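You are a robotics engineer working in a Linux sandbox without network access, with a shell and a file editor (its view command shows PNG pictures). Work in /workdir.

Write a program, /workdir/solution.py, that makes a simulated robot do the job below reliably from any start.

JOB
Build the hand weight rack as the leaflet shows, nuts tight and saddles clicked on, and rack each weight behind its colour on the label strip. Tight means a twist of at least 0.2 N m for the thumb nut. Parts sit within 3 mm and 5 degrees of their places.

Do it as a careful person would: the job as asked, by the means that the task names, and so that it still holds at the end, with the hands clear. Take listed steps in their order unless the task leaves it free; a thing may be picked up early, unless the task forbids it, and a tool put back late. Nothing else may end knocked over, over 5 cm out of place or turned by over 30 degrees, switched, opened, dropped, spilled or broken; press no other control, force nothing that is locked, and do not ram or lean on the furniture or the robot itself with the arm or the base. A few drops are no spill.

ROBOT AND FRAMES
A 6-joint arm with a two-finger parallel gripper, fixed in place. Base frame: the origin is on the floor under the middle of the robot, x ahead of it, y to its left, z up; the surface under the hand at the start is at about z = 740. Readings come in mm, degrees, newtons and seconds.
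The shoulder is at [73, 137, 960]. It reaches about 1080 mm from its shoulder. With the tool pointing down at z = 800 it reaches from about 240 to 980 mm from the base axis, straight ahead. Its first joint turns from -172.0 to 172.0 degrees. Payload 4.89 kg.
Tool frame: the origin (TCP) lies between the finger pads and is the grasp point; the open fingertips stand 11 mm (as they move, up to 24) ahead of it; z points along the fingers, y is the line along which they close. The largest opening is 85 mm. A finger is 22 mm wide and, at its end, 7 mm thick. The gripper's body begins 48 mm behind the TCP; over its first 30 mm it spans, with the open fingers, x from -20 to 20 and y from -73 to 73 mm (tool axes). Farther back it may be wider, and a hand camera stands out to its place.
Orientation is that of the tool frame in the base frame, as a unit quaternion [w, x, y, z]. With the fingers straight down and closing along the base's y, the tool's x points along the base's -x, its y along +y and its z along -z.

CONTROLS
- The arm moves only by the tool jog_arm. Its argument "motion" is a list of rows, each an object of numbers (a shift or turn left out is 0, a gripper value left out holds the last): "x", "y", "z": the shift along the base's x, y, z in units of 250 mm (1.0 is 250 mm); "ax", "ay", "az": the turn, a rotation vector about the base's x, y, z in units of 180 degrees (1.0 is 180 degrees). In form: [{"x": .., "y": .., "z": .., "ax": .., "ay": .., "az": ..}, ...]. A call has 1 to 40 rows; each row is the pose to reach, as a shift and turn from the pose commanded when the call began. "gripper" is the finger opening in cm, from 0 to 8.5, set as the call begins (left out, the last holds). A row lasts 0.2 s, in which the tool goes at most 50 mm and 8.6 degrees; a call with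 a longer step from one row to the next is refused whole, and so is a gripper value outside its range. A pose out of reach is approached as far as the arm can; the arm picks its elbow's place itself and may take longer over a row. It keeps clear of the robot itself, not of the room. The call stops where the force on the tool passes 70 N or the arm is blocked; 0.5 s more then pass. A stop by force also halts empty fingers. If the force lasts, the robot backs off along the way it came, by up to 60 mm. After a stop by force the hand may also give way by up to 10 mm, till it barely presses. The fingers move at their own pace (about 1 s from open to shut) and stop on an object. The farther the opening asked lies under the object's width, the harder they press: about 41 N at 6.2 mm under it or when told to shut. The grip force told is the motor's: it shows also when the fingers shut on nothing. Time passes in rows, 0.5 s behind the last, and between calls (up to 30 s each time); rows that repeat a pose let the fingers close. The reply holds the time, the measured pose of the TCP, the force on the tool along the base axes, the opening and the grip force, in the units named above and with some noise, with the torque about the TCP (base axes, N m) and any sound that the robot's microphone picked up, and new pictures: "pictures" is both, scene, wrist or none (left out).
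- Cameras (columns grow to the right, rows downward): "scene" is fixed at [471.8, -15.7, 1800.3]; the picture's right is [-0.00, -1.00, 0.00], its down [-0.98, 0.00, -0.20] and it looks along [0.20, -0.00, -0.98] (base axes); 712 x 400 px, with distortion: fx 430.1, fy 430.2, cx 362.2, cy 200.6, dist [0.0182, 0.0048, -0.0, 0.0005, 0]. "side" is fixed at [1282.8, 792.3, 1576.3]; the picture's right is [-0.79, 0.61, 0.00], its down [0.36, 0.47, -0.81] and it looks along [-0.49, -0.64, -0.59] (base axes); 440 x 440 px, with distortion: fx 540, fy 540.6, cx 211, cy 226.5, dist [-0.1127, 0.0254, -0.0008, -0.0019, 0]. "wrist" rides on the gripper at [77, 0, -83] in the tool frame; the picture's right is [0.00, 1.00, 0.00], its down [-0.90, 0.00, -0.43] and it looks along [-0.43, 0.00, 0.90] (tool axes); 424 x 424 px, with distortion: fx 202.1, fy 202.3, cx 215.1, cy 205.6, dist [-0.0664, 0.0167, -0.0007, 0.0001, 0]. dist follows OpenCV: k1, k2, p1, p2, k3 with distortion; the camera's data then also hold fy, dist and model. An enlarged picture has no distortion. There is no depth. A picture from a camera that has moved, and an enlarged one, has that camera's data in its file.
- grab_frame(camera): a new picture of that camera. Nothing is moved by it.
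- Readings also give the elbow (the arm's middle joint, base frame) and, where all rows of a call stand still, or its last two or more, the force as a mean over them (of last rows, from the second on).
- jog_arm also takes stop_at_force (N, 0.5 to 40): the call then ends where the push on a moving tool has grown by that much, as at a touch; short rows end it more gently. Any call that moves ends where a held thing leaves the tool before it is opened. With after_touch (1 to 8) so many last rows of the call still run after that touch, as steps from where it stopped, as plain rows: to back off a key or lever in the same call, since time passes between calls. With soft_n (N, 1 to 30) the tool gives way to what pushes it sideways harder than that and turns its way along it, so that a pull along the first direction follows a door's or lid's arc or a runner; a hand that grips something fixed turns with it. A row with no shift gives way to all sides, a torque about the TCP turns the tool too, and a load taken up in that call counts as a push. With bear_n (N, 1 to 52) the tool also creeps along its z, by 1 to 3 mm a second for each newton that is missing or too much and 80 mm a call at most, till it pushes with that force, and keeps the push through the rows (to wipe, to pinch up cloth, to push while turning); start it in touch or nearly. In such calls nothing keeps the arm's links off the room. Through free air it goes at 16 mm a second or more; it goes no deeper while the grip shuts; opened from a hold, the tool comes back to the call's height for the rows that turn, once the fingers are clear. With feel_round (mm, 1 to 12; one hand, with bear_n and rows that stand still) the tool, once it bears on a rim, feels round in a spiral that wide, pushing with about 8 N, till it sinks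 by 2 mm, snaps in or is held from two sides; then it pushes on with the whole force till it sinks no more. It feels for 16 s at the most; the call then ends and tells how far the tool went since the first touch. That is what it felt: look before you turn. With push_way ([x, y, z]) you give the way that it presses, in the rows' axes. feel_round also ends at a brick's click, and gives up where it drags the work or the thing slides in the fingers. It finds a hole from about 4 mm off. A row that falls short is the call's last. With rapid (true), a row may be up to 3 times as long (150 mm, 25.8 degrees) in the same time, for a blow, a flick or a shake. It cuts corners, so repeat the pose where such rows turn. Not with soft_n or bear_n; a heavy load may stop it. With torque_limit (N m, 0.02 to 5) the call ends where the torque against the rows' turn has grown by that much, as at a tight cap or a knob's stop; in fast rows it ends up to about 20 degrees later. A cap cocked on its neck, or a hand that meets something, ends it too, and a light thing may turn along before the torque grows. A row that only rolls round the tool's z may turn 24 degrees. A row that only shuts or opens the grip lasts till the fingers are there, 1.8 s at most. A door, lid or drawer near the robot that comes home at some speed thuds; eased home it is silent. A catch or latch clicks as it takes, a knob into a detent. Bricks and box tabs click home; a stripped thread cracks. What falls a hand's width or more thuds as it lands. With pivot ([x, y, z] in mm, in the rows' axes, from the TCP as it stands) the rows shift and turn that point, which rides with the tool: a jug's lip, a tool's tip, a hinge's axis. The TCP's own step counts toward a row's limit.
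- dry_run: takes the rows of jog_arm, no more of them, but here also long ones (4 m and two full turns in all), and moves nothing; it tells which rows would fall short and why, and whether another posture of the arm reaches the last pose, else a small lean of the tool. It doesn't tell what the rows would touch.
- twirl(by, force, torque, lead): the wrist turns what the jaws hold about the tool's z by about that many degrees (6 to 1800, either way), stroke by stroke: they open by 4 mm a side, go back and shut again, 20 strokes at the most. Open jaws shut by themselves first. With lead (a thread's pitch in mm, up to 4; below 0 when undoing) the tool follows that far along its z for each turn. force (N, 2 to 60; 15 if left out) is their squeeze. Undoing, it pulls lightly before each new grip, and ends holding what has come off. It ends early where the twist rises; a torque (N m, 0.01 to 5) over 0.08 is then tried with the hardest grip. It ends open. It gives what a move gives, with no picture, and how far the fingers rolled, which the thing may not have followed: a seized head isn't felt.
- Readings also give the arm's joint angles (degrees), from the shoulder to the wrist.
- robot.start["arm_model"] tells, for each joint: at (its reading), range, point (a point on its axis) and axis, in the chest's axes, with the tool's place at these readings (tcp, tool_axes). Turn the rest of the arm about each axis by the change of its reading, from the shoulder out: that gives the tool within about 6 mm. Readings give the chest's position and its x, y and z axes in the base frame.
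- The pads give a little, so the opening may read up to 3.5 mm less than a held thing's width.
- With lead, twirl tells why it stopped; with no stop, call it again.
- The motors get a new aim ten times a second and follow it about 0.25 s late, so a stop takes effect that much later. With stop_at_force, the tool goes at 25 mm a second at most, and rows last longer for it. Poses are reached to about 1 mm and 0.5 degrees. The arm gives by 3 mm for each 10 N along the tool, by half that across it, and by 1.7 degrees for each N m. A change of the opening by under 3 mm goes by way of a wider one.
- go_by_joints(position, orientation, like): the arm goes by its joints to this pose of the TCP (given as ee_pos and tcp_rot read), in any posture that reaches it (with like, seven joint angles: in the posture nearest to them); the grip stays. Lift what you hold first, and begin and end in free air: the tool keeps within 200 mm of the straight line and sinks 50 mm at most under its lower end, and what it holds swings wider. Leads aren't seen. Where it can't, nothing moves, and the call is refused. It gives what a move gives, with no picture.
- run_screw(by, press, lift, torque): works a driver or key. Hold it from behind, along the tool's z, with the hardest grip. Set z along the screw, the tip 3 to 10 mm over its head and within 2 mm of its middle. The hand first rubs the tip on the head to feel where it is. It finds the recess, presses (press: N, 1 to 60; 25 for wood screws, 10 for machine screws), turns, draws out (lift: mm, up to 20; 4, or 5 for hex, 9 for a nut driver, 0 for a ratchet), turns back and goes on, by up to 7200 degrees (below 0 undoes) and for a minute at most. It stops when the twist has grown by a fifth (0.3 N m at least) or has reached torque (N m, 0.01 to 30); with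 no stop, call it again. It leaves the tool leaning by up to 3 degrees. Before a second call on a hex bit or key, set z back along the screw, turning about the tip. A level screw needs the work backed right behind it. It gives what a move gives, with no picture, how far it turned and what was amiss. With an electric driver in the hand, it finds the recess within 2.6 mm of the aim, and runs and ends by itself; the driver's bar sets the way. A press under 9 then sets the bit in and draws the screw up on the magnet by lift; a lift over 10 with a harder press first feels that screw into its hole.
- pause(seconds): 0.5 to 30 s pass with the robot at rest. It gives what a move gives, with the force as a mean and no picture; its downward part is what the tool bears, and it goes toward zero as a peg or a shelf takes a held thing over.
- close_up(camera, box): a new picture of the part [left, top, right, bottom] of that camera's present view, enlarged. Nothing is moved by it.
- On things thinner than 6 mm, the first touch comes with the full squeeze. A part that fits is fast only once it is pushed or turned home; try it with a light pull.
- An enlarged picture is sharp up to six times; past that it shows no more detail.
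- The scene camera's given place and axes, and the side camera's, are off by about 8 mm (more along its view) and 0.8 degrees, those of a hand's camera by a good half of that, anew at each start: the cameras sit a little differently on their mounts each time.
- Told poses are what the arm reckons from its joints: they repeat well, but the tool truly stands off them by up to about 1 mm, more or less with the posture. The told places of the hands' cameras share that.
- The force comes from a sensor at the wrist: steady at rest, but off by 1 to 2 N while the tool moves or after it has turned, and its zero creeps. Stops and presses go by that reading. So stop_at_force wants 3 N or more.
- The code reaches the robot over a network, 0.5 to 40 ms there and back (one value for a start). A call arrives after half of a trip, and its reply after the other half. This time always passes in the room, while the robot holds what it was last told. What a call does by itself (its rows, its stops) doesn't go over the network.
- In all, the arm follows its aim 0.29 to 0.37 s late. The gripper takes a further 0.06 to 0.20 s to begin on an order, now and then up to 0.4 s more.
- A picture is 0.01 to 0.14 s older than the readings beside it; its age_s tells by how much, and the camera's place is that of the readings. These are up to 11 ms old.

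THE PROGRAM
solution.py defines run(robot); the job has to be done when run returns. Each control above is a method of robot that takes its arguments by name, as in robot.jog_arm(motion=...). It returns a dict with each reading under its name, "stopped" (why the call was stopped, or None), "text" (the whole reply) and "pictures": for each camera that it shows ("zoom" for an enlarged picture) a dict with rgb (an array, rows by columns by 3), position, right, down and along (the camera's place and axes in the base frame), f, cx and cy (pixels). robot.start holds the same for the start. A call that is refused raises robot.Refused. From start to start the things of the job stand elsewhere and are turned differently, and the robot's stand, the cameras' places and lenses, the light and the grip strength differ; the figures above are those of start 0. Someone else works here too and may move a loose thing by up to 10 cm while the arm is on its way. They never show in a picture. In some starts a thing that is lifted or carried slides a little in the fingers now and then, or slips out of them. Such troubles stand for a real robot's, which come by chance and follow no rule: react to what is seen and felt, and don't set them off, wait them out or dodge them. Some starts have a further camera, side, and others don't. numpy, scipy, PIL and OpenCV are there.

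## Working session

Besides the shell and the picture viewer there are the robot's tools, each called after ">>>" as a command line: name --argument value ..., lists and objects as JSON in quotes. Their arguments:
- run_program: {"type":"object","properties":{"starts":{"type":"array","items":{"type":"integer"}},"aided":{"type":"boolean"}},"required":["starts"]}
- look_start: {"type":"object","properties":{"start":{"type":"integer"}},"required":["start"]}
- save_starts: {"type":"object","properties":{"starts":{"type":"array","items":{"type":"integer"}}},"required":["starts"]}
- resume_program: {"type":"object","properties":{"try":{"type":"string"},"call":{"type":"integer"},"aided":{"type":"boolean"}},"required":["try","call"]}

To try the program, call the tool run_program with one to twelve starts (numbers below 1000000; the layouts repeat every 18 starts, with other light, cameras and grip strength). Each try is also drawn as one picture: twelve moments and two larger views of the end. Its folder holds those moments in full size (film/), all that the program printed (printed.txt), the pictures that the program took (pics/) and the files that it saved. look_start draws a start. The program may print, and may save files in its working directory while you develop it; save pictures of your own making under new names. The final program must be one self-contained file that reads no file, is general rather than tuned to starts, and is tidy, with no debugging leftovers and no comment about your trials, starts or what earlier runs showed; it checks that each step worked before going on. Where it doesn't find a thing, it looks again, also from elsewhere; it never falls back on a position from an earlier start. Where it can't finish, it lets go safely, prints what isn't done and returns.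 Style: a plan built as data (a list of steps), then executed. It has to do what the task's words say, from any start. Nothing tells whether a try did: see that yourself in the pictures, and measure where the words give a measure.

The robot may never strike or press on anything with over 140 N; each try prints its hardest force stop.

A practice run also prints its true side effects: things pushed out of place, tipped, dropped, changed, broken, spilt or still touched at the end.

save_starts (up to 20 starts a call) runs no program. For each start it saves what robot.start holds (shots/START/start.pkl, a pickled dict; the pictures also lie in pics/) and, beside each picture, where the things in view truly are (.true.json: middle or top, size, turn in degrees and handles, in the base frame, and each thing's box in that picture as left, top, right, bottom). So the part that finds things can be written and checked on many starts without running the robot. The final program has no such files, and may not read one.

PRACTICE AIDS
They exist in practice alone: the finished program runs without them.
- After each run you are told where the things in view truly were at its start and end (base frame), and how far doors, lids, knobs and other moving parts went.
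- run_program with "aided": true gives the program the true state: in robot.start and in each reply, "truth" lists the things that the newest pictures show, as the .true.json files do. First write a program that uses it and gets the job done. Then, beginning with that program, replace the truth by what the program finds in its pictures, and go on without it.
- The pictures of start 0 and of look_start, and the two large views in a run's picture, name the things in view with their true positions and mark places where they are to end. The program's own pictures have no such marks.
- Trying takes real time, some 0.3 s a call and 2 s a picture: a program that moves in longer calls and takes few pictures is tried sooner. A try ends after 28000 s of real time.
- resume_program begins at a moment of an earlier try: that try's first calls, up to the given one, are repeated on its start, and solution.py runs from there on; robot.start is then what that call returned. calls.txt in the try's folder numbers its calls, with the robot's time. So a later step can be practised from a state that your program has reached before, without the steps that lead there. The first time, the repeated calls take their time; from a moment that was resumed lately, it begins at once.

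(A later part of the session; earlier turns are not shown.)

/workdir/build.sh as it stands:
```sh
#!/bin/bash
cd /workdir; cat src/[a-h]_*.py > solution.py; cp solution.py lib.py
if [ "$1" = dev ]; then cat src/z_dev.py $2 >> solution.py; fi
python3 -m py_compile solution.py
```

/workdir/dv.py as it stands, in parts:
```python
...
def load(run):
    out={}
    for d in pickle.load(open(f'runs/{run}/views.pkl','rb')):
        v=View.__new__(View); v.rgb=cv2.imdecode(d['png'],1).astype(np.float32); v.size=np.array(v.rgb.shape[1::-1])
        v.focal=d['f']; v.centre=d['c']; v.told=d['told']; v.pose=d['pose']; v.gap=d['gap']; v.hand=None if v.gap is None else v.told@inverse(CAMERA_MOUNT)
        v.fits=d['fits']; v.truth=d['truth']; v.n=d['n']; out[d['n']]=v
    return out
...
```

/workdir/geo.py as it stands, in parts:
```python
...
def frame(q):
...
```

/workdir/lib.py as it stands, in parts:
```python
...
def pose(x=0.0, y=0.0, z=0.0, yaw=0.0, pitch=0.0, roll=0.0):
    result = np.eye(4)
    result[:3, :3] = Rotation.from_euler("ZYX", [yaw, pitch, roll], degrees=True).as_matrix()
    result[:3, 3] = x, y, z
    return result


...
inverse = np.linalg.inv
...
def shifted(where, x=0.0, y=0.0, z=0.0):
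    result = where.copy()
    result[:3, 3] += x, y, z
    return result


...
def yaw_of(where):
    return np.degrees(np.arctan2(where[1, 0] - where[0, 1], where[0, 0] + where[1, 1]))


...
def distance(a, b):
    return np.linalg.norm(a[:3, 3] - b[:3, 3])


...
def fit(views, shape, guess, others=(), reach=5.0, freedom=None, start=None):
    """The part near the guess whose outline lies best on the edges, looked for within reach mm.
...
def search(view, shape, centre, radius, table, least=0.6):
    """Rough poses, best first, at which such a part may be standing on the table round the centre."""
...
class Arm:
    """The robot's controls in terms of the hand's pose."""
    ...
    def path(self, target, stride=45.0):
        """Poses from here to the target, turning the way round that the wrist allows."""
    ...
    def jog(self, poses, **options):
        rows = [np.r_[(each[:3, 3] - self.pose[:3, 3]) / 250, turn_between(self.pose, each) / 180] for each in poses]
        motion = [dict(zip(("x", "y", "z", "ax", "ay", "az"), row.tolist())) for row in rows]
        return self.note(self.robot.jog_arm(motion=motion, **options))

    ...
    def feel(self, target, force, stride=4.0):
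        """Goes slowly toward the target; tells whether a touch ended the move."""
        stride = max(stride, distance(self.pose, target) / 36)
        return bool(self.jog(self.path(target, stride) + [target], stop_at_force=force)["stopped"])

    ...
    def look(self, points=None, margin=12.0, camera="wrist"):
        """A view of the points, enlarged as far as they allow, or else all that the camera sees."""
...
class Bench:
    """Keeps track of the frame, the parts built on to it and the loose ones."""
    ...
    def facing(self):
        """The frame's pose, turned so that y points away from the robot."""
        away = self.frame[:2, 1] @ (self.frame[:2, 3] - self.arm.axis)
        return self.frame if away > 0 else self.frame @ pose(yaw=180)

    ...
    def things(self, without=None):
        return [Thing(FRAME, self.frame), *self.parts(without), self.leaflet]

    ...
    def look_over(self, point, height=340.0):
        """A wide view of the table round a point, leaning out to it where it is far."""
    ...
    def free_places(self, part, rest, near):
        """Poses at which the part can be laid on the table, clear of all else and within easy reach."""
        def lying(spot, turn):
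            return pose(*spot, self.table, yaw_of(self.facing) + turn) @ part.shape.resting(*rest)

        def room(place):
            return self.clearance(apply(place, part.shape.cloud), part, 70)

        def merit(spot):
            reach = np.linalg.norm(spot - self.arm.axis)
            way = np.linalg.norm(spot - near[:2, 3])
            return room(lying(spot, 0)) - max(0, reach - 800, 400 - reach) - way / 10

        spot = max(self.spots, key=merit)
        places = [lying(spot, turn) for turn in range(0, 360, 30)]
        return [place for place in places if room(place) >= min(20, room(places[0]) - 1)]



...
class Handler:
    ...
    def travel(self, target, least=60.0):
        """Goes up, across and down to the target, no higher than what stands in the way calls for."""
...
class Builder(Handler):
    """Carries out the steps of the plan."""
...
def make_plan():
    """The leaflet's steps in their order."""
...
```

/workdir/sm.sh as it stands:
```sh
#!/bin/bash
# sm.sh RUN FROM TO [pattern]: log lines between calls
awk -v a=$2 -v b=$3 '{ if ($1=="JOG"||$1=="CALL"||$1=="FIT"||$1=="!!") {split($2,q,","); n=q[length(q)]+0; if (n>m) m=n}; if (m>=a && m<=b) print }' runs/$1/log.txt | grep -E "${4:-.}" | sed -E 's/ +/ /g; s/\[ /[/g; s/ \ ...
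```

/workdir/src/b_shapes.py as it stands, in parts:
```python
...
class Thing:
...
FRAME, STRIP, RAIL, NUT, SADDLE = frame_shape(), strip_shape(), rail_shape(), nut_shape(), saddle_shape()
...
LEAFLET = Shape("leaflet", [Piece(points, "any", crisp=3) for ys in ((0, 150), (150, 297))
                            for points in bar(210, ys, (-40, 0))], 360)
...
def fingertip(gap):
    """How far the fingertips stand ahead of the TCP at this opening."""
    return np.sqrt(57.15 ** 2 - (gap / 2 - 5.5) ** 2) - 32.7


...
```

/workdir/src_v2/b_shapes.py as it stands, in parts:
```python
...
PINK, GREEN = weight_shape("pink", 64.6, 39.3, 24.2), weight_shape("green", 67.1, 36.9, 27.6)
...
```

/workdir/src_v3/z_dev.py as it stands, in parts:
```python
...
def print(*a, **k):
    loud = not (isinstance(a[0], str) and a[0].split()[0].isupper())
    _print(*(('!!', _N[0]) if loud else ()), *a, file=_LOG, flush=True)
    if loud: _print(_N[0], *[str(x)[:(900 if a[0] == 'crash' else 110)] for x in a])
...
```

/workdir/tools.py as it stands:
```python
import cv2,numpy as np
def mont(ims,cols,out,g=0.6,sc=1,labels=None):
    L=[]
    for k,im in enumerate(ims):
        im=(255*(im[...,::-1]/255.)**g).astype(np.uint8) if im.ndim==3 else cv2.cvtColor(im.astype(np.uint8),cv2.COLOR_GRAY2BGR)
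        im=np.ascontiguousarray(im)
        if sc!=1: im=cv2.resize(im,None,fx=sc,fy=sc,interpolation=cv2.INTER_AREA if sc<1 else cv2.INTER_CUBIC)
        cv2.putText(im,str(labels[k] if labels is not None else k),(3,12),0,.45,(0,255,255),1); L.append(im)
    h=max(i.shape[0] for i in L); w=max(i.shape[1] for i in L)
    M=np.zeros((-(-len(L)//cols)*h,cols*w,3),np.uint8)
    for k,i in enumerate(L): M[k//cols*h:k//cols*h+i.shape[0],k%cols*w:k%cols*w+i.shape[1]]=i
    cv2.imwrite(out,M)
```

View /workdir/v/a.png

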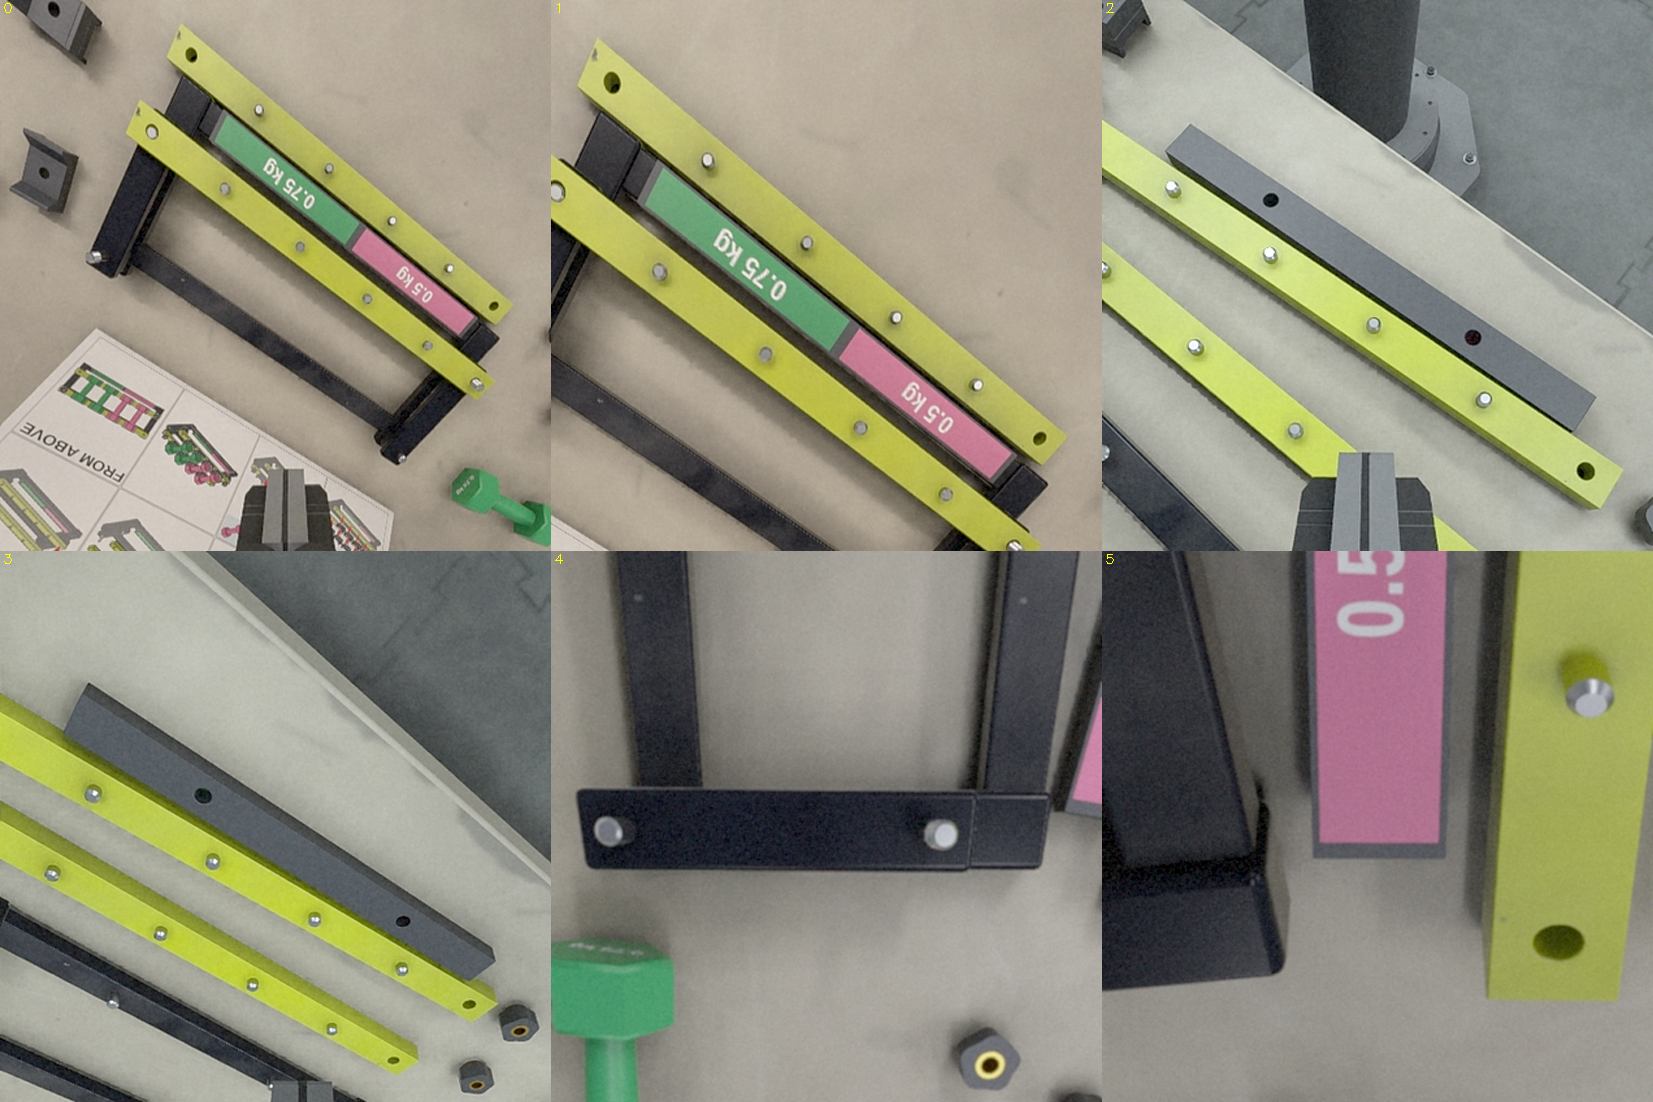

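```bash
cd /workdir && export OMP_NUM_THREADS=1; W=150 ./sm.sh 014_start182 158 168 "JOG|!!|FIT"; echo; W=150 ./sm.sh 014_start182 246 284 "JOG|!!" | grep -v look_; echo;  W=190 ./sm.sh 014_start191 102 110 "CALL|JOG|!!"; grep -h heard runs/014*/log.txt | sed 's/.*heard/heard/' | cut -c1-70 | sort | uniq -c
```

```text
JOG 158 fetch take grip [578 -28 862.] y47 t0 by [0 0 0.] err [0 0 0.] [0 0 0.] gap 54.4 F [1.7, -2.2, -1.3]
FIT 159 take examine label strip 0.97 [-0.16 0.54 -0.] [0 0 0.]
FIT 160,161,162 take examine label strip 0.90 [-0.42 0.2 -0.03] [0 0 0.01]
JOG 163 take reach_round grip [578 -28 862.] y47 t0 by [0 0 0.] err [0 0 0.] [-0.01 0 0.02] gap 40.3 F [1.6, -2.3, -1.4]
JOG 164 take reach_round move [579 -26 826.] y47 t0 by [-0.18 1.36 -35.02] err [0.48 0.74 -0.38] [0.08 0.01 -0.11] gap 40.3 F [1.2, -2.7, -1.3]
JOG 165 take reach_round feel [578 -28 783.] y47 t0 by [-0.48 -0.74 -43.22] err [0.08 -0.56 0.42] [-0.03 -0.03 -0.11] gap 40.3 F [0.4, 0.4, -0.1]
JOG 166 reach_round settle move [578 -26 784.] y47 t0 by [-0.08 0.56 -0.42] err [-0.02 0.74 0.72] [-0.03 -0.03 -0.11] gap 40.3 F [0.2, -0.1, 0.0]
JOG 167 reach_round settle move [578 -27 781.] y47 t0 by [0 -1.1 -1.1] err [0.1 -0.1 -1.2] [0.11 0.05 0.] gap 40.3 F [0.5, 0.7, 0.0]
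JOG 168 take reach_round feel [579 -28 776.] y47 t0 by [-0.08 0.46 -14.82] err [0.38 -0.66 9.92] [0.08 0.01 -0.11] gap 40.3 F [0.3, -0.6, 0.7]
!! 168 label strip: the fingers met something on their way to the label strip

JOG 246 put_down travel move [755 -149 832.] y42 t3 by [0 0 48.35] err [0.1 0.1 -0.65] [-0.15 0.07 0.11] gap 24.1 F [-0.1, -0.2, -1.8]
JOG 247 put_down travel move [582 -25 833.] y42 t2 by [-172.3 124.38 0.65] err [0.2 -0.48 0.05] [-0.01 0.21 -0.02] gap 24.1 F [0.4, 0.0, -1.4]
JOG 248 put_down travel move [583 -24 781.] y42 t1 by [-0.2 0.48 -51.73] err [0.3 0.62 0.23] [0.13 -0.47 0.09] gap 24.1 F [0.0, 0.1, -1.1]
JOG 249 put_down lower feel [583 -24 766.] y42 t2 by [0 0 -33.18] err [0.2 0 18.18] [-0.38 0.34 -0.11] gap 24.1 F [-0.6, -0.1, -0.4]
JOG 250 put_down release grip [583 -24 766.] y42 t2 by [0 0 0.] err [0 -0.1 0.] [0.47 0.06 0.1] gap 35.3 F [-0.3, 0.1, 0.1]
JOG 251 put_down release move [584 -23 837.] y42 t2 by [1.96 0.97 69.97] err [-0.46 0.03 0.73] [0.04 -0.11 0.] gap 35.3 F [-0.3, 0.5, -0.3]
JOG 252 do free_hand move [586 -22 889.] y42 t2 by [1.39 0.7 53.07] err [0.01 0.3 -0.77] [0 0 0.] gap 35.3 F [-0.1, 0.3, -0.7]
JOG 264 take travel move [582 -25 862.] y42 t0 by [-1.31 -0.46 -217.97] err [0.41 -0.24 0.37] [-0.26 0.41 -0.1] gap 35.3 F [0.0, 0.2, 0.1]
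JOG 265 fetch take grip [582 -25 862.] y42 t0 by [0 0 0.] err [0 0 0.] [0 0 0.] gap 54.4 F [0.1, 0.1, 0.3]
JOG 270 take reach_round grip [582 -24 862.] y42 t0 by [0 0 0.] err [0 0 0.1] [0 0.02 0.01] gap 40.3 F [-0.2, 0.2, 0.1]
JOG 271 take reach_round move [582 -24 827.] y43 t0 by [0.17 0.06 -35.72] err [0.13 0.34 0.22] [0.28 -0.04 0.37] gap 40.3 F [0.0, 0.2, 0.2]
JOG 272 take reach_round feel [582 -24 783.] y42 t0 by [-0.12 -0.34 -43.82] err [0.22 0.14 0.12] [-0.19 -0.1 -0.14] gap 40.3 F [-0.3, -0.3, 0.2]
JOG 273 reach_round settle move [582 -24 783.] y42 t0 by [-0.22 -0.14 -0.12] err [0.22 0.14 0.22] [-0.19 -0.1 -0.14] gap 40.3 F [-0.2, -0.2, 0.1]
JOG 274 take reach_round feel [581 -24 766.] y42 t0 by [-0.22 -0.14 -16.62] err [-0.58 0.24 -0.18] [0.28 -0.04 -0.14] gap 40.3 F [0.4, 0.5, 0.0]
JOG 275 reach_round settle move [582 -25 766.] y43 t0 by [0.58 -0.24 0.18] err [-0.08 -0.46 -0.08] [-0.15 -0.2 0.37] gap 40.3 F [-0.2, 0.4, -0.6]
JOG 276 reach_round settle move [582 -25 766.] y42 t0 by [0 0 0.] err [0 0 0.] [0.07 0.15 -0.07] gap 40.3 F [0.1, 0.3, -0.1]
JOG 277 take pick_up grip [582 -25 766.] y42 t0 by [0 0 0.] err [0 0 0.] [0 0 0.11] gap 24.1 F [-0.2, 0.7, 0.7]
JOG 281 take pick_up feel [582 -25 786.] y42 t0 by [0 0 20.] err [-0.1 -0.1 -0.1] [0 0.02 -0.07] gap 24.1 F [-0.1, 0.0, -1.5]
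JOG 282 mount travel move [582 -25 843.] y42 t0 by [0 0 56.2] err [0 0.2 0.5] [0 0 0.] gap 0.0 F [0.1, -0.4, -0.6]
!! 282 label strip: the label strip has slipped
JOG 283 do free_hand move [582 -25 843.] y42 t0 by [-0.07 0.06 47.22] err [-0.13 -0.06 -47.22] [0 0 0.] gap 0.0 F [0.0, 0.0, 0.1]
!! 283 label strip: a move was stopped (stopped in row 1: the held thing left the tool; the commanded pose is now the measured one)
JOG 284 do free_hand move [582 -25 889.] y42 t0 by [-0.07 0.06 47.22] err [-0.03 -0.16 -0.42] [0 0 0.] gap 0.0 F [0.2, -0.1, -0.3]

CALL 102 jog_arm {'gripper': 0.0} t 104.3 [438.6, -16.4, 766.9] F [-0.1, 1.4, 1.9] M [-0.3, 0.3, -0.07] gap 23.9 35.7 
JOG 102 take pick_up grip [439 -16 767.] y42 t0 by [0 0 0.] err [0 0.1 0.1] [0 0 0.] gap 23.9 F [-0.1, 1.4, 1.9]
CALL 106 jog_arm {'stop_at_force': 18} t 106.4 [438.7, -16.6, 787.3] F [0.1, 0.2, -1.7] M [-0.03, 0.02, -0.03] gap 23.9 35.9 
JOG 106 take pick_up feel [439 -16 787.] y42 t0 by [0 0 20.] err [0.1 -0.2 0.4] [0.01 0.02 0.01] gap 23.9 F [0.1, 0.2, -1.7]
JOG 107 mount travel move [439 -16 843.] y42 t0 by [0 0 55.69] err [-0.1 0.1 0.31] [-0.15 0.07 -0.] gap 0.0 F [0.3, -0.1, -0.4]
!! 107 label strip: the label strip has slipped
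CALL 108 jog_arm {} t 108.4 [438.6, -16.5, 845.5] F [-1.4, 0.1, 0.4] M [0.0, -0.16, -0.01] gap 0.0 26.6 stopped in row 2: the held thing left the tool; the commanded pose is now the measured
JOG 108 do free_hand move [439 -16 845.] y42 t0 by [-0.06 0.16 47.44] err [0.06 -0.16 -45.24] [0 0 0.] gap 0.0 F [-1.4, 0.1, 0.4]
!! 108 label strip: a move was stopped (stopped in row 2: the held thing left the tool; the commanded pose is now the measured one)
JOG 109 do free_hand move [439 -16 890.] y42 t0 by [-0.06 0.15 45.24] err [-0.34 0.15 -0.74] [0.15 -0.07 0.] gap 0.0 F [-0.1, 0.0, -0.3]
JOG 110 look_at_ends rise move [439 -16 931.] y42 t0 by [0 0 40.74] err [0.2 0 0.66] [-0.11 -0.04 -0.] gap 0.0 F [-0.3, -0.2, -0.6]
     56 heard: snap']
```

```bash
cd /workdir; for r in runs/0*; do n=$(grep -c "" $r/log.txt 2>/dev/null); s=$(grep -hE "left the tool|has slipped" $r/log.txt $r/printed.txt 2>/dev/null | grep -v CALL | cut -c1-60 | sort -u | tr '\n' '|'); [ -n "$s" ] && echo $r $s; done; grep -h "^HELD" runs/014*/log.txt | grep -v label | tr -d '[]' | awk '{n=NF; d=sqrt($(n-5)^2+$(n-4)^2+$(n-3)^2); a=sqrt($(n-2)^2+$(n-1)^2+$n^2); if (d>1.2||a>1.2) print}' | sed 's/  */ /g'; grep -c "^HELD" runs/014*/log.txt | tr '\n' ' '
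```

```text
runs/007_start0 !! 164 front rail: a move was stopped (stopped in row 5: the|164 front rail: a move was stopped (stopped in row 5: the he|
runs/007_start12 !! 314 saddle 1 on the front rail: a move was stopped (stopp|!! 96 label strip: a move was stopped (stopped in row 4: the|314 saddle 1 on the front rail: a move was stopped (stopped |96 label strip: a move was stopped (stopped in row 4: the he|
runs/014_start182 !! 282 label strip: the label strip has slipped|!! 283 label strip: a move was stopped (stopped in row 1: th|282 label strip: the label strip has slipped|283 label strip: a move was stopped (stopped in row 1: the h|
runs/014_start190 !! 231 back rail: a move was stopped (stopped in row 10: the|231 back rail: a move was stopped (stopped in row 10: the he|
runs/014_start191 !! 107 label strip: the label strip has slipped|!! 108 label strip: a move was stopped (stopped in row 2: th|107 label strip: the label strip has slipped|108 label strip: a move was stopped (stopped in row 2: the h|
HELD saddle 0.89 0.89 -0.03 -0.89 -0.11 -0.41 0.2 
HELD rail 0.96 0.02 -0.03 -3.78 -0.02 -0.12 -0.1 
HELD saddle 0.80 0.75 -0.02 -1.43 -0.11 -0.45 -0.06
HELD pink weight 0.75 -0.9 0.42 -5.13 -0.02 3.94 0.1 
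HELD thumb nut 0.81 -0.22 -0.07 1.79 -0.03 0.56 -0.04
HELD saddle 0.84 0.54 0.09 -2.21 0.08 0.18 -0.18
HELD saddle 0.84 0.28 -0.03 -1.64 0.59 -0.11 -0.18
HELD green weight 0.77 -0.33 -0.2 -3. -0.1 0.44 0.08
HELD saddle 0.72 0.03 0.07 -0.22 0.03 1.31 -0.01
runs/014_start181/log.txt:0 runs/014_start182/log.txt:4 runs/014_start183/log.txt:0 runs/014_start184/log.txt:25 runs/014_start185/log.txt:20 runs/014_start187/log.txt:27 runs/014_start188/log.txt:25 runs/014_start189/log.txt:21 runs/014_start190/log.txt:2 runs/014_start191/log.txt:25 runs/014_start193/log.txt:26 runs/014_start195/log.txt:4 
```

```bash
cd /workdir; cat x2.py | head -40; echo ------; cat mock.py
```

```text
def _run(robot):
    arm=Arm(robot)
    def say(t): _print(t,arm.snapped,(inverse(p0)@arm.pose)[:3,3],arm.reading['contact_force'])
    def trial(name,p,slow=False):
        arm.move(shifted(p,z=40)); arm.move(shifted(p,z=12)); arm.snapped=False
        if slow:
            for f in (2,2,5,8,12,18):
                arm.jog([arm.pose]*8,bear_n=f)
                if arm.snapped: break
            say(name+' bear %d'%f)
        else:
            arm.feel(shifted(p,z=-3),6,2); say(name+' feel')
            if not arm.snapped:
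                arm.jog([arm.pose]*5,bear_n=12,feel_round=2) if arm.pose[2,3]>p[2,3]+2 else None
                arm.jog([arm.pose]*6,bear_n=20); say(name+' bear')
        if arm.snapped:
            arm.jog([arm.pose]*4,bear_n=1); fs=[]
            for k in range(5): fs.append(arm.jog([shifted(arm.pose,z=1)])['contact_force'][2])
            _print(fs)
        arm.move(shifted(p,z=40))
    p0=pose(625.2,-221.7,826.2,-130.6)
    arm.move(shifted(arm.pose,z=35))
    trial('b4',p0@pose(144,104))
    trial('f4 off',p0@pose(145,1))
    trial('f4 slow',p0@pose(144,0),True)
    trial('f3',p0@pose(72,0))
    trial('f4 turned',p0@pose(144,0,0,180))
------
"""kinematic stand-in for catching coding errors: python3 mock.py LAYOUT [drop probability] [seed]"""
import sys,os,json,pickle,numpy as np,cv2
import lib; from lib import *
from t6 import mock
COL=dict(dark=(45,45,48),yellow=(175,175,50),pink=(200,90,130),green=(50,140,85),any=(200,200,195),brass=(190,140,60),hole=(8,8,8),grey=(130,130,130),metal=(170,170,170))
class Mock:
    class Refused(Exception): pass
    def __init__(s,k,p,seed):
        B=mock(k); b=B.bench; s.start=B.arm.robot.start; s.hand=B.arm.pose; s.gap=85.; s.held=None; s.t=0; s.p=p; s.r=np.random.default_rng(seed)
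        for _ in range(2):
            w=max((b.facing@pose(x,y,0,20) for x in range(250,400,20) for y in range(-250,60,20)),key=lambda w:b.clearance(apply(w,SADDLE.cloud),None,60)); b.loose.append(Thing(SADDLE,w))
        s.things=b.things(); s.goals=[]
        for st in B.plan: g=B.goal(st); b.built[st]=Thing(st.shape,inverse(b.frame)@g); s.goals.append((st.shape,g))
        s.heard=''; s.frame=b.frame
    def reply(s,stop=None,**k):
        x,y,z,w=Rotation.from_matrix((s.hand@TOOL_TO_HAND)[:3,:3]).as_quat(); t,s.heard=s.heard,''
        return dict(ee_pos=s.hand[:3,3].round(1).tolist(),tcp_rot=[w,x,y,z],finger_gap=round(s.gap,1),text=t,stopped=stop,contact_force=[0,0,0],ft_torque=[0,0,0],gripper_force=0,time_s=round(s.t,1),**k)
    def goal(s,t): return next((g for sh,g in s.goals if sh is t.shape and level_distance(g,t.pose)<2 and tilt_of(t.pose)%60<4),None)
    def drop(s,tumble):
        t=s.held[0]; s.held=None; g=s.goal(t)
        if g is not None and not tumble: t.pose=at_height(t.pose,g[2,3]); return
        m=t.middle; R=t.pose
        if tumble: R=pose(yaw=s.r.normal()*(4 if t.shape.size[0]>200 else 40))@R@[pose(roll=90),pose(roll=-90),pose(roll=180),pose(pitch=90)][s.r.integers(4 if t.shape.size[0]<60 else 2)]
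        ups=np.array([pose(pitch=p,roll=r)[2,:3] for p,r in ([(0,r) for r in range(0,360,60)] if t.shape in(PINK,GREEN) else [(0,0),(0,90),(0,-90),(0,180),(90,0),(-90,0)])])
        if t.shape is NUT: ups=np.array([[0,0,1],[0,0,-1]]+[T[:3,0] for T in NUT.turns])
        u=ups[(ups@R[2,:3]+0.3*(np.arange(len(ups))==0)*(t.shape.size[0]>200)).argmax()]
        R=R.copy(); R[:3,:3]=Rotation.align_vectors([[0,0,1]],[R[:3,:3]@u])[0].as_matrix()@R[:3,:3]
        R=shifted(R,*(m-apply(R,t.shape.middle)))
        while apply(R,t.shape.points)[:,2].min()>741 and min(box_distance(apply(R,t.shape.cloud),o.pose,o.shape.boxes).min() for o in s.things if o is not t)>0.7: R=shifted(R,z=-1)
        low=apply(R,t.shape.points)[:,2].min()
        t.pose=shifted(R,z=740-low) if low<742 else R
        print('  mock: dropped' if tumble else '  mock: set',t.shape.name,t.middle.round(),t.pose[2,:3].round(2))
    def jog_arm(s,motion,gripper=None,stop_at_force=None,bear_n=None,**k):
        assert 1<=len(motion)<=40
        if gripper is not None:
            if s.held and gripper*10>s.gap: s.drop(False)
            s.gap=gripper*10; s.t+=1
            if gripper==0:
                zone=apply(s.hand,block((-8,0,8),np.arange(-30,30,.5),(-21,-17,-10)))
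                for t in s.things[1:-1]:
                    ins=t.shape.depth(apply(inverse(t.pose),zone))>0
                    if ins.sum()>20: s.gap=np.ptp(apply(inverse(s.hand),zone[ins])[:,1])+.5; s.held=(t,inverse(s.hand)@t.pose); s.slip=s.r.integers(2,8) if s.r.random()<s.p else 999; break
        h0=s.hand.copy(); s.t+=.5
        for m in motion:
            h=shifted(h0,*[m[a]*250 for a in 'xyz']); h[:3,:3]=Rotation.from_rotvec([m['a'+a]*np.pi for a in 'xyz']).as_matrix()@h0[:3,:3]
            assert distance(h,s.hand)<=50 and angle_between(h,s.hand)<=8.6
            s.hand=h; s.t+=.2
            pts=apply(h,hand_cloud(round(s.gap)))
            for o in s.things:
                if not(s.held and o is s.held[0]) and distance(o.pose,h)<400 and o.shape.depth(apply(inverse(o.pose),pts)).max()>2: print('  mock: HAND HITS',o.shape.name)
            if pts[:,2].min()<740: print('  mock: HAND HITS table')
            if s.held:
                t=s.held[0]; t.pose=h@s.held[1]; g=s.goal(t)
                pen=740-apply(t.pose,t.shape.points)[:,2].min() if g is None else g[2,3]+7.6*(t.shape is NUT)-t.pose[2,3]
                if pen>0.2 and m['z']<0:
                    s.hand=shifted(h,z=pen); t.pose=s.hand@s.held[1]
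                    if g is not None and t.shape is SADDLE and s.r.random()<.7: s.heard='heard: snap'
                    return s.reply('touch')
        if s.held:
            s.slip-=1
            if s.slip==0: s.drop(True); s.gap=0.; return s.reply('the held thing left the tool')
        return s.reply()
    def pause(s,seconds): return s.reply()
    def twirl(s,**k): s.hand=shifted(s.hand,z=-7); s.drop(False); s.gap=34.; return s.reply('tight')
    def close_up(s,camera,box):
        if camera!='wrist': return s.reply(pictures=dict(zoom=s.start['pictures'][camera]))
        L=s.start['pictures']['wrist']; und=lambda p:cv2.undistortPoints(np.array([[p]],float),np.array([[L['f'],0,L['cx']],[0,L['f'],L['cy']],[0,0,1]]),np.array(L['dist']))[0,0]
        assert min(box)>=0 and max(box)<=424,box
        a,b=und(box[:2]),und(box[2:]); f=424/(b-a).mean(); c=212-(a+b)/2*f; C=s.hand@CAMERA_MOUNT
        pic=dict(rgb=np.zeros((424,424,3)),f=f,cx=c[0],cy=c[1],position=C[:3,3],right=C[:3,0],down=C[:3,1],along=C[:3,2]); v=View(pic,pose(1,-2,3,.3,.2,-.3))
        rays=v.rays(np.indices((424,424))[::-1].reshape(2,-1).T).reshape(424,424,3).astype(np.float32); Z=np.full((424,424),1e5,np.float32); im=np.zeros((424,424,3),np.float32)+(150,145,125)
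        for t in s.things:
            eye=apply(inverse(t.pose),v.pose[:3,3]); faces=iter(t.shape.faces)
            for pc in sorted(t.shape.pieces,key=lambda p:p.kind!=SOLID):
                F=next(faces) if pc.kind==SOLID else np.array([[0,0,pc.kind,-pc.kind*pc.points[:,2].mean()]])
                px,d=v.project(apply(t.pose,pc.points))
                if d.min()<3 or (px.max(0)<0).any() or (px.min(0)>424).any(): continue
                m=np.zeros((424,424),np.uint8); px=px+(px.mean(0)-px)/np.linalg.norm(px.mean(0)-px,axis=1,keepdims=True)*.5; cv2.fillConvexPoly(m,cv2.convexHull((px*16).round().astype(np.int32)),1,shift=4); m=m>0
                h=F[:,:3]@eye+F[:,3]; F=F[h>0]; h=h[h>0]
                if not len(F) or not m.any(): continue
                N=(F[:,:3]@t.pose[:3,:3].T).astype(np.float32); tt=h.astype(np.float32)[:,None]/np.maximum(-N@rays[m].T,2e-2); z=tt.max(0)-(0 if pc.kind==SOLID else 2.5); n=N[tt.argmax(0)]
                col=np.array((70,70,72) if pc.colour=='any' and pc.kind!=SOLID and t.shape is SADDLE else COL[pc.colour])*(0.8+0.2*n@[.5,.3,.8])[:,None]
                ok=z<Z[m]; Z[m]=np.where(ok,z,Z[m]); im[m]=np.where(ok[:,None],col,im[m])
        pic['rgb']=(cv2.GaussianBlur(im,(0,0),.8)+s.r.normal(size=im.shape)).clip(0,255).astype(np.uint8)
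        return s.reply(pictures=dict(zoom=pic))
if __name__=='__main__':
    a=sys.argv+['0','0']; R=Mock(int(a[1]),float(a[2]),int(a[3])); d=f'runs/mock{a[1]}'; src=open('solution.py').read(); os.makedirs(d,exist_ok=True); os.chdir(d)
    import types; M=types.ModuleType('sol'); sys.modules['sol']=M; exec(compile(src,'/workdir/solution.py','exec'),M.__dict__); M.run(R); print('t',R.t)
```

```bash
cd /workdir; export OMP_NUM_THREADS=1; cat > mkres.py <<'E'
"""mkres.py RUN CALL -> res.py with restore(robot) giving plan, arm, bench, builder"""
import os
from dv import *
run,call=sys.argv[1],int(sys.argv[2])
L=lambda p:np.asarray(p,float).round(6).tolist()
if os.path.exists(f'runs/{run}/states.pkl'):
    S=pickle.load(open(f'runs/{run}/states.pkl','rb')); k=max(n for n in S if n<=call); st=S[k]; print('state of call',k)
else:
    D=[d for d in pickle.load(open(f'runs/{run}/views.pkl','rb')) if d['n']<=call]
    d=[d for d in D if any(f['others'] and f['others'][0][0]=='frame' for f in d['fits'])][-1]; f=max(d['fits'],key=lambda f:f['match'])
    O=f['others']; frame=O[0][1].astype(float); plan=make_plan(); built={}; loose=[]
    for n,p in O[1:-1]:
        k=[i for i,s in enumerate(plan[:5]) if s.shape.name==n and distance(frame@s.place,p)<4]
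        if k: built[k[0]]=L(inverse(frame)@p)
        else: loose.append((n,L(p)))
    first=[g for e in D for g in e['fits'] if g['who'][-2]=='take'][0]
    st=dict(corr=L(inverse(d['told'])@d['pose']),frame=L(frame),leaflet=L(O[-1][1]),built=built,loose=loose,held=None,spots=[(n,L(p)) for n,p in first['others'][1:-1]+[(first['shape'],first['pose'])]],last=L(f['pose']))
open('res.py','w').write('''
_ST=%r
def restore(robot):
    SH={s.name:s for s in (STRIP,RAIL,NUT,SADDLE,PINK,GREEN)}; T=lambda n,p:Thing(SH[n],np.array(p))
    plan=make_plan(); arm=Arm(robot); b=Bench(arm,[s.shape for s in plan]); B=Builder(arm,b,plan)
    arm.correction=np.array(_ST['corr']); b.frame=np.array(_ST['frame']); b.table=b.frame[2,3]; b.leaflet=Thing(LEAFLET,np.array(_ST['leaflet']))
    b.built={plan[k]:Thing(plan[k].shape,np.array(p)) for k,p in _ST['built'].items()}; b.loose=[T(*e) for e in _ST['loose']]; b.spots=[T(*e) for e in _ST['spots']]
    if _ST['held']: b.held=T(*_ST['held']); B.width=arm.gap
    return plan,arm,b,B
'''%st)
E
python3 mkres.py 014_start190 243; cat > x4.py <<'E'

def _run(robot):
    plan,arm,b,B=restore(robot); P=np.array(_ST['last']); P0=P.copy()
    if P[:3,1]@b.facing[:3,1]<0: P=P0=P@pose(yaw=180)
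    def see(t):
        nonlocal P
        b.look_over(P[:3,3]); v=arm.look()
        for g in search(v,RAIL,P[:3,3],90,b.table):
            if distance(g,P)<90 and abs((inverse(b.frame)@g)[1,3])>90:
                P=max((fit([v],RAIL,g@pose(x),b.things()) for x in range(-21,22,7)),key=lambda e:e.match).pose; break
        _print(t,(inverse(P0)@P)[:3,3],'%.1f'%yaw_of(inverse(P0)@P))
    for f in (8,25):
        h=P@pose(0,-2,16+fingertip(0)); B.travel(shifted(h,z=6)); arm.feel(shifted(h,z=-3),5,2); arm.jog([arm.pose]*4,bear_n=f)
        r=arm.jog([arm.pose@pose(0,-k) for k in range(1,7)],bear_n=f); _print(r['contact_force'],(inverse(h)@arm.pose)[:3,3])
        see('drag %d'%f)
    h=P@pose(-188-11-5,0,4+fingertip(0)); B.travel(shifted(h,z=25)); arm.feel(h,6); arm.feel(h@pose(5),12)
    _print(arm.feel(h@pose(30,-25),12),arm.reading['contact_force']); see('diag')
E
./build.sh dev "res.py x4.py"
```

```text
(no output)
```

>>> resume_program --try "014_start190" --call 243

```text
start 190: the program ran to its end; ended at 285 s after 8 calls; force stops 0; side effects: none; picture: runs/015_start190/film.png
truly, at the start (base frame, mm): hand weight rack frame middle [724.0, -142.0, 780.0], turned -140.0 degrees; rack rail middle [615.0, -58.0, 751.0], turned -137.0 degrees; rack rail middle [572.0, 7.0, 751.0], turned -134.0 degrees; label strip middle [492.0, 11.0, 747.0], turned -130.0 degrees; vinyl hand weight middle [965.0, 146.0, 761.0], turned -62.0 degrees; vinyl hand weight middle [797.0, 288.0, 761.0], turned -31.0 degrees; vinyl hand weight middle [1031.0, 41.0, 764.0], turned -44.0 degrees; vinyl hand weight middle [891.0, 259.0, 764.0], turned -49.0 degrees; thumb nut middle [772.0, 145.0, 749.0], turned -148.0 degrees; rack saddle middle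 [333.0, -161.0, 754.0], turned -147.0 degrees; rack saddle middle [406.0, -215.0, 754.0], turned -141.0 degrees; rack saddle middle [466.0, -280.0, 754.0], turned -141.0 degrees; rack saddle middle [560.0, -342.0, 754.0], turned -44.0 degrees; thumb nut middle [826.0, 111.0, 749.0], turned -121.0 degrees; rack saddle middle [256.0, -240.0, 754.0], turned 40.0 degrees; rack saddle middle [356.0, -292.0, 754.0], turned -167.0 degrees
truly, at the end (base frame, mm): hand weight rack frame middle [724.0, -142.0, 780.0], turned -140.0 degrees; rack rail middle [701.0, -115.0, 801.0], turned -140.0 degrees; rack rail middle [645.0, -71.0, 751.0], turned -139.0 degrees; label strip middle [679.0, -88.0, 765.0], turned -139.0 degrees; vinyl hand weight middle [965.0, 146.0, 761.0], turned -62.0 degrees; vinyl hand weight middle [797.0, 288.0, 761.0], turned -31.0 degrees; vinyl hand weight middle [1031.0, 41.0, 764.0], turned -44.0 degrees; vinyl hand weight middle [891.0, 259.0, 764.0], turned -49.0 degrees; thumb nut middle [772.0, 145.0, 749.0], turned -148.0 degrees; rack saddle middle [333.0, -161.0, 754.0], turned -147.0 degrees; rack saddle middle [406.0, -215.0, 754.0], turned -141.0 degrees; rack saddle middle [466.0, -280.0, 754.0], turned -141.0 degrees; rack saddle middle [560.0, -342.0, 754.0], turned -44.0 degrees; thumb nut middle [826.0, 111.0, 749.0], turned -121.0 degrees; rack saddle middle [256.0, -240.0, 754.0], turned 40.0 degrees; rack saddle middle [356.0, -292.0, 754.0], turned -167.0 degrees
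[2.7, -2.8, 6.3] [-0.27 -4.53 -0.19]
8 crash    b.look_over(P[:3,3]); v=arm.look()
    ~~~~~~~~~~~^^^^^^^^^
  File "solution.py", line 912, in look_over
    return self.arm.look(apply(self.arm.pose, block((-115, 5), (-55, 55), (-17,))), 0)
           ~~~~~~~~~~~~~^^^^^^^^^^^^^^^^^^^^^^^^^^^^^^^^^^^^^^^^^^^^^^^^^^^^^^^^^^^^^^
  File "solution.py", line 1586, in _dlook
    v = _look(self, *a, **k); v.n = _N[0]; v.fits = []
  File "solution.py", line 816, in look
    lens = self.lenses[camera]
           ~~~~~~~~~~~^^^^^^^^
KeyError: 'wrist'
```

```bash
cd /workdir; export OMP_NUM_THREADS=1; sed -i "s/^    if _ST\['held'\]/    arm.lenses={c:robot.grab_frame(camera=c)['pictures'][c] for c in ('wrist','scene')}\n&/" mkres.py; python3 mkres.py 014_start190 243; sed -i 's/pose(0,-k) for k in range(1,7)/pose(0,-k) for k in range(1,9)/' x4.py; ./build.sh dev "res.py x4.py"
```

```text
(no output)
```

>>> resume_program --try "014_start190" --call 243

```text
start 190: the program ran to its end; ended at 313 s after 31 calls; force stops 0; side effects: none; picture: runs/016_start190/film.png
truly, at the start (base frame, mm): hand weight rack frame middle [724.0, -142.0, 780.0], turned -140.0 degrees; rack rail middle [615.0, -58.0, 751.0], turned -137.0 degrees; rack rail middle [572.0, 7.0, 751.0], turned -134.0 degrees; label strip middle [492.0, 11.0, 747.0], turned -130.0 degrees; vinyl hand weight middle [965.0, 146.0, 761.0], turned -62.0 degrees; vinyl hand weight middle [797.0, 288.0, 761.0], turned -31.0 degrees; vinyl hand weight middle [1031.0, 41.0, 764.0], turned -44.0 degrees; vinyl hand weight middle [891.0, 259.0, 764.0], turned -49.0 degrees; thumb nut middle [772.0, 145.0, 749.0], turned -148.0 degrees; rack saddle middle [333.0, -161.0, 754.0], turned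 -147.0 degrees; rack saddle middle [406.0, -215.0, 754.0], turned -141.0 degrees; rack saddle middle [466.0, -280.0, 754.0], turned -141.0 degrees; rack saddle middle [560.0, -342.0, 754.0], turned -44.0 degrees; thumb nut middle [826.0, 111.0, 749.0], turned -121.0 degrees; rack saddle middle [256.0, -240.0, 754.0], turned 40.0 degrees; rack saddle middle [356.0, -292.0, 754.0], turned -167.0 degrees
truly, at the end (base frame, mm): hand weight rack frame middle [724.0, -142.0, 780.0], turned -140.0 degrees; rack rail middle [702.0, -115.0, 801.0], turned -140.0 degrees; rack rail middle [658.0, -66.0, 751.0], turned -139.0 degrees; label strip middle [679.0, -88.0, 765.0], turned -139.0 degrees; vinyl hand weight middle [965.0, 146.0, 761.0], turned -62.0 degrees; vinyl hand weight middle [797.0, 288.0, 761.0], turned -31.0 degrees; vinyl hand weight middle [1031.0, 41.0, 764.0], turned -44.0 degrees; vinyl hand weight middle [891.0, 259.0, 764.0], turned -49.0 degrees; thumb nut middle [772.0, 145.0, 749.0], turned -148.0 degrees; rack saddle middle [333.0, -161.0, 754.0], turned -147.0 degrees; rack saddle middle [406.0, -215.0, 754.0], turned -141.0 degrees; rack saddle middle [466.0, -280.0, 754.0], turned -141.0 degrees; rack saddle middle [560.0, -342.0, 754.0], turned -44.0 degrees; thumb nut middle [826.0, 111.0, 749.0], turned -121.0 degrees; rack saddle middle [256.0, -240.0, 754.0], turned 40.0 degrees; rack saddle middle [356.0, -292.0, 754.0], turned -167.0 degrees
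[1.9, -3.2, 6.5] [-1.01 -6.14 -0.49]
drag 8 [ 0.37 -6.29  0.01] 179.9
[-7.6, 5.7, 27.8] [ 1.36 -7.26 -0.32]
drag 25 [-0.17  1.14  0.01] -179.7
True [-1.1, -3.4, -0.9]
diag [-12.87   0.45   0.01] -179.6
```

```bash
cd /workdir; export OMP_NUM_THREADS=1; W=150 ./sm.sh 014_start195 231 235 "JOG|!!"; echo; W=150 ./sm.sh 014_start193 724 745 "reach_round|!!|FIT.*green"; echo; W=120 ./sm.sh 014_start187 709 760 "IDENT|!!|FIT.*examine.*pink"; grep -h ^RACKCHECK runs/014*/log.txt | awk '{print $3}' | sort -n | awk '{a[NR]=$1} END{print "rack",a[1],a[2],a[3],a[int(NR/10)],a[int(NR/2)]}'; grep -h "^INSERT" runs/014*/log.txt | grep -v saddle | tr -d '[]' | sed 's/  */ /g;s/INSERT //;s/ False//;s/ on the//;s/ in place//;s/ weight//' | sort | tr '\n' ';'
```

```text
JOG 231 take reach_round grip [625 -191 862.] y44 t0 by [0 0 0.] err [0 0 0.] [-0.03 0.01 0.02] gap 28.2 F [0.8, 0.5, -0.9]
JOG 232 take reach_round move [625 -190 827.] y45 t0 by [0.28 1.16 -34.66] err [0.02 -0.16 0.26] [-0.04 0.03 0.1] gap 28.2 F [0.2, 0.7, -0.6]
JOG 233 take reach_round feel [625 -189 783.] y45 t0 by [-0.02 0.16 -43.86] err [0.02 0.34 -0.44] [-0.04 0.03 0.1] gap 28.2 F [-0.4, -0.4, -0.9]
JOG 234 reach_round settle move [625 -189 783.] y45 t0 by [-0.02 -0.34 0.44] err [0.02 0.34 -0.34] [-0.04 0.03 0.1] gap 28.2 F [-0.2, 0.1, -0.4]
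JOG 235 take reach_round feel [626 -190 774.] y45 t0 by [-0.02 -0.34 -16.06] err [0.32 0.04 7.16] [-0.09 0.14 0.1] gap 28.2 F [0.4, -0.4, 0.9]
!! 235 label strip: the fingers met something on their way to the label strip

FIT 724 take examine green weight 0.89 [-0.21 -0.22 0.01] [0 0 -0.01]
JOG 725 take reach_round grip [775 276 867.] y16 t0 by [0 0 0.] err [0 0 0.] [0.07 0.05 0.02] gap 38.7 F [-0.4, 0.7, -0.2]
JOG 726 take reach_round move [774 276 832.] y16 t0 by [-0.36 0.04 -35.66] err [0.26 0.36 0.06] [-0.3 -0.23 -0.21] gap 38.7 F [-0.1, 0.9, 0.5]
JOG 727 take reach_round feel [774 276 816.] y16 t0 by [-0.26 -0.36 -15.15] err [0.06 0.16 -0.05] [0.14 -0.05 0.24] gap 38.7 F [0.2, -0.6, -0.5]
JOG 728 reach_round settle move [774 276 816.] y16 t0 by [-0.06 -0.16 0.05] err [-0.04 0.16 -0.05] [0.14 -0.05 -0.34] gap 38.7 F [0.3, 0.1, -0.5]
JOG 729 reach_round settle move [773 276 816.] y16 t0 by [0 0 0.] err [-0.8 -0.4 -0.1] [0 0 0.03] gap 38.7 F [0.1, 0.0, -0.2]
JOG 730 reach_round settle move [775 275 816.] y16 t0 by [1.1 0 0.] err [0.1 -0.7 0.1] [0 0 0.] gap 38.7 F [-0.1, -0.1, -0.4]
JOG 731 take reach_round feel [775 276 811.] y16 t0 by [-0.36 0.94 -44.86] err [0.46 -0.14 39.16] [0.14 -0.05 0.24] gap 38.7 F [0.1, 0.0, 0.2]
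!! 731 green weight in place 4: the fingers met something on their way to the green weight
FIT 739 survey scan green weight 0.92 [-2.19 -0.68 -0.] [0 0 1.14]
FIT 740 scan examine green weight 0.90 [0.1 0.24 0.] [0 0 -0.05]
FIT 743 take examine green weight 0.89 [-0.28 -0.22 0.01] [0 0 0.02]
JOG 744 take reach_round grip [721 227 867.] y16 t0 by [0 0 0.] err [0 0 0.] [0.06 -0.02 -0.01] gap 38.7 F [0.2, -0.4, -0.1]
JOG 745 take reach_round move [721 225 832.] y16 t0 by [-0.28 -0.66 -35.43] err [0.28 -0.94 0.43] [-0.26 -0.16 0.03] gap 38.7 F [0.0, 0.3, -0.6]

FIT 710 pick_up examine pink weight 0.00 [0 0 -0.] [0 0 0.]
!! 711 pink weight in place 2: the pink weight was not grasped as meant
FIT 720 scan examine pink weight 0.58 [0 -0.26 0.] [0 0 -0.]
IDENT pink weight [730, 732, 734, 736] 0.66 [721.78 -15.25 760.67] up [0 0 1.]
FIT 740 take examine pink weight 0.61 [0.06 0.21 0.01] [0 0 0.03]
FIT 748 pick_up examine pink weight 0.69 [0.01 0.46 0.01] [0 0 -0.]
FIT 754 measure_held examine pink weight 0.86 [-0.39 -0.05 0.67] [-0.01 0.46 -0.09]
rack 0.61 0.64 0.66 0.74 0.86
back rail -0.3 -0.38 0.24 -0.33;back rail -0.5 -0.35 -0.01 -0.55;back rail 0.2 0.06 -0.44 0.19;back rail 12.2 1.01 -0.4 -0.82;back rail 7.1 -1.06 0.95 -1.28;back rail 8.3 0.67 -0.15 -0.4;back rail 8.6 0.86 -0.46 -0.3;front rail -0.2 0.32 0.27 -0.16;front rail -0.3 0.06 0.11 -0.3;front rail -0.3 0.55 0.09 -0.34;front rail -0.4 -0.14 -0.01 -0.42;front rail -0.4 0.35 0.1 -0.35;front rail -0.7 1.15 0.23 -0.71;front rail 15.9 1.11 -0.03 -0.48;front rail 8.4 -1.05 0.51 -0.44;green 3 -0.0 0.95 0.04 -0.03;green 3 0.3 -0.42 -0.07 0.33;green 3 0.3 0.12 -0.01 0.33;green 3 0.4 -0.68 -0.26 0.43;green 3 0.5 0.01 0.04 0.47;green 3 0.9 0.33 0.44 0.88;green 3 0.9 0.49 0.66 0.89;green 3 3.9 0.87 1.05 3.89;green 4 0.2 0.56 0.36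 0.23;green 4 0.3 -0.21 -0.05 0.31;green 4 0.3 0.03 -0.1 0.26;green 4 0.4 -0.12 0.08 0.36;green 4 0.7 -0.99 0.35 0.65;green 4 0.7 0.38 -0.2 0.72;green 4 0.8 -0.46 0.65 0.83;label strip -0.2 -0.29 -0.11 -0.17;label strip 0.1 -0.2 0.55 0.08;label strip 0.9 0.29 0.17 0.88;label strip 0.9 0.47 0.55 0.95;label strip 1.2 0.63 0.72 1.19;label strip 1.6 0.83 -0.52 1.57;label strip 1.9 0.67 -0. 1.88;label strip 13.8 0.83 -0.67 1.3;label strip 15.4 3.48 -1.08 5.58;label strip 15.9 3.11 -1.17 5.81;label strip 16.0 3.49 -1.44 6.21;label strip 16.2 3.49 -0.13 5.91;label strip 16.4 2.65 -1.34 6.09;label strip 16.4 3.58 -0.5 6.2;label strip 16.6 3.19 -1.33 6.41;label strip 17.0 3.58 -0.99 6.58;nut back rail 7.2 -0.15 -0.23 7.2;nut back rail 7.2 0.03 -0.18 7.21;nut back rail 7.3 0.36 0.2 7.27;nut back rail 7.4 -0.24 -0.79 7.43;nut back rail 7.4 0.48 0.32 7.39;nut back rail 7.5 0.33 -0.42 7.5;nut back rail 7.7 0.1 -0.15 7.66;nut front rail 12.2 1.09 -0.16 7.14;nut front rail 7.0 0.6 0.12 7.01;nut front rail 7.1 0.39 0.07 7.15;nut front rail 7.2 0.66 -0.02 7.25;nut front rail 7.3 -0.19 0.77 7.32;nut front rail 7.3 0.04 0.03 7.3;nut front rail 7.6 -0.03 0.03 7.59;pink 1 -2.0 -0.28 0.78 -2.03;pink 1 0.3 1.11 -0.62 0.35;pink 1 0.6 0.7 0.12 0.64;pink 1 0.9 0.02 0.46 0.95;pink 1 0.9 0.23 0.18 0.88;pink 1 1.1 -0.1 -0.36 1.1;pink 1 1.2 0.66 0.81 1.22;pink 2 0.2 -0.3 -0.41 0.17;pink 2 0.3 0.56 -0.17 0.31;pink 2 0.6 0.55 0.75 0.62;pink 2 0.8 0.38 0.67 0.76;pink 2 1.0 -0.06 0.82 1.;pink 2 1.0 -0.18 0.16 1.02;pink 2 1.1 0.55 -0.05 1.1;
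```

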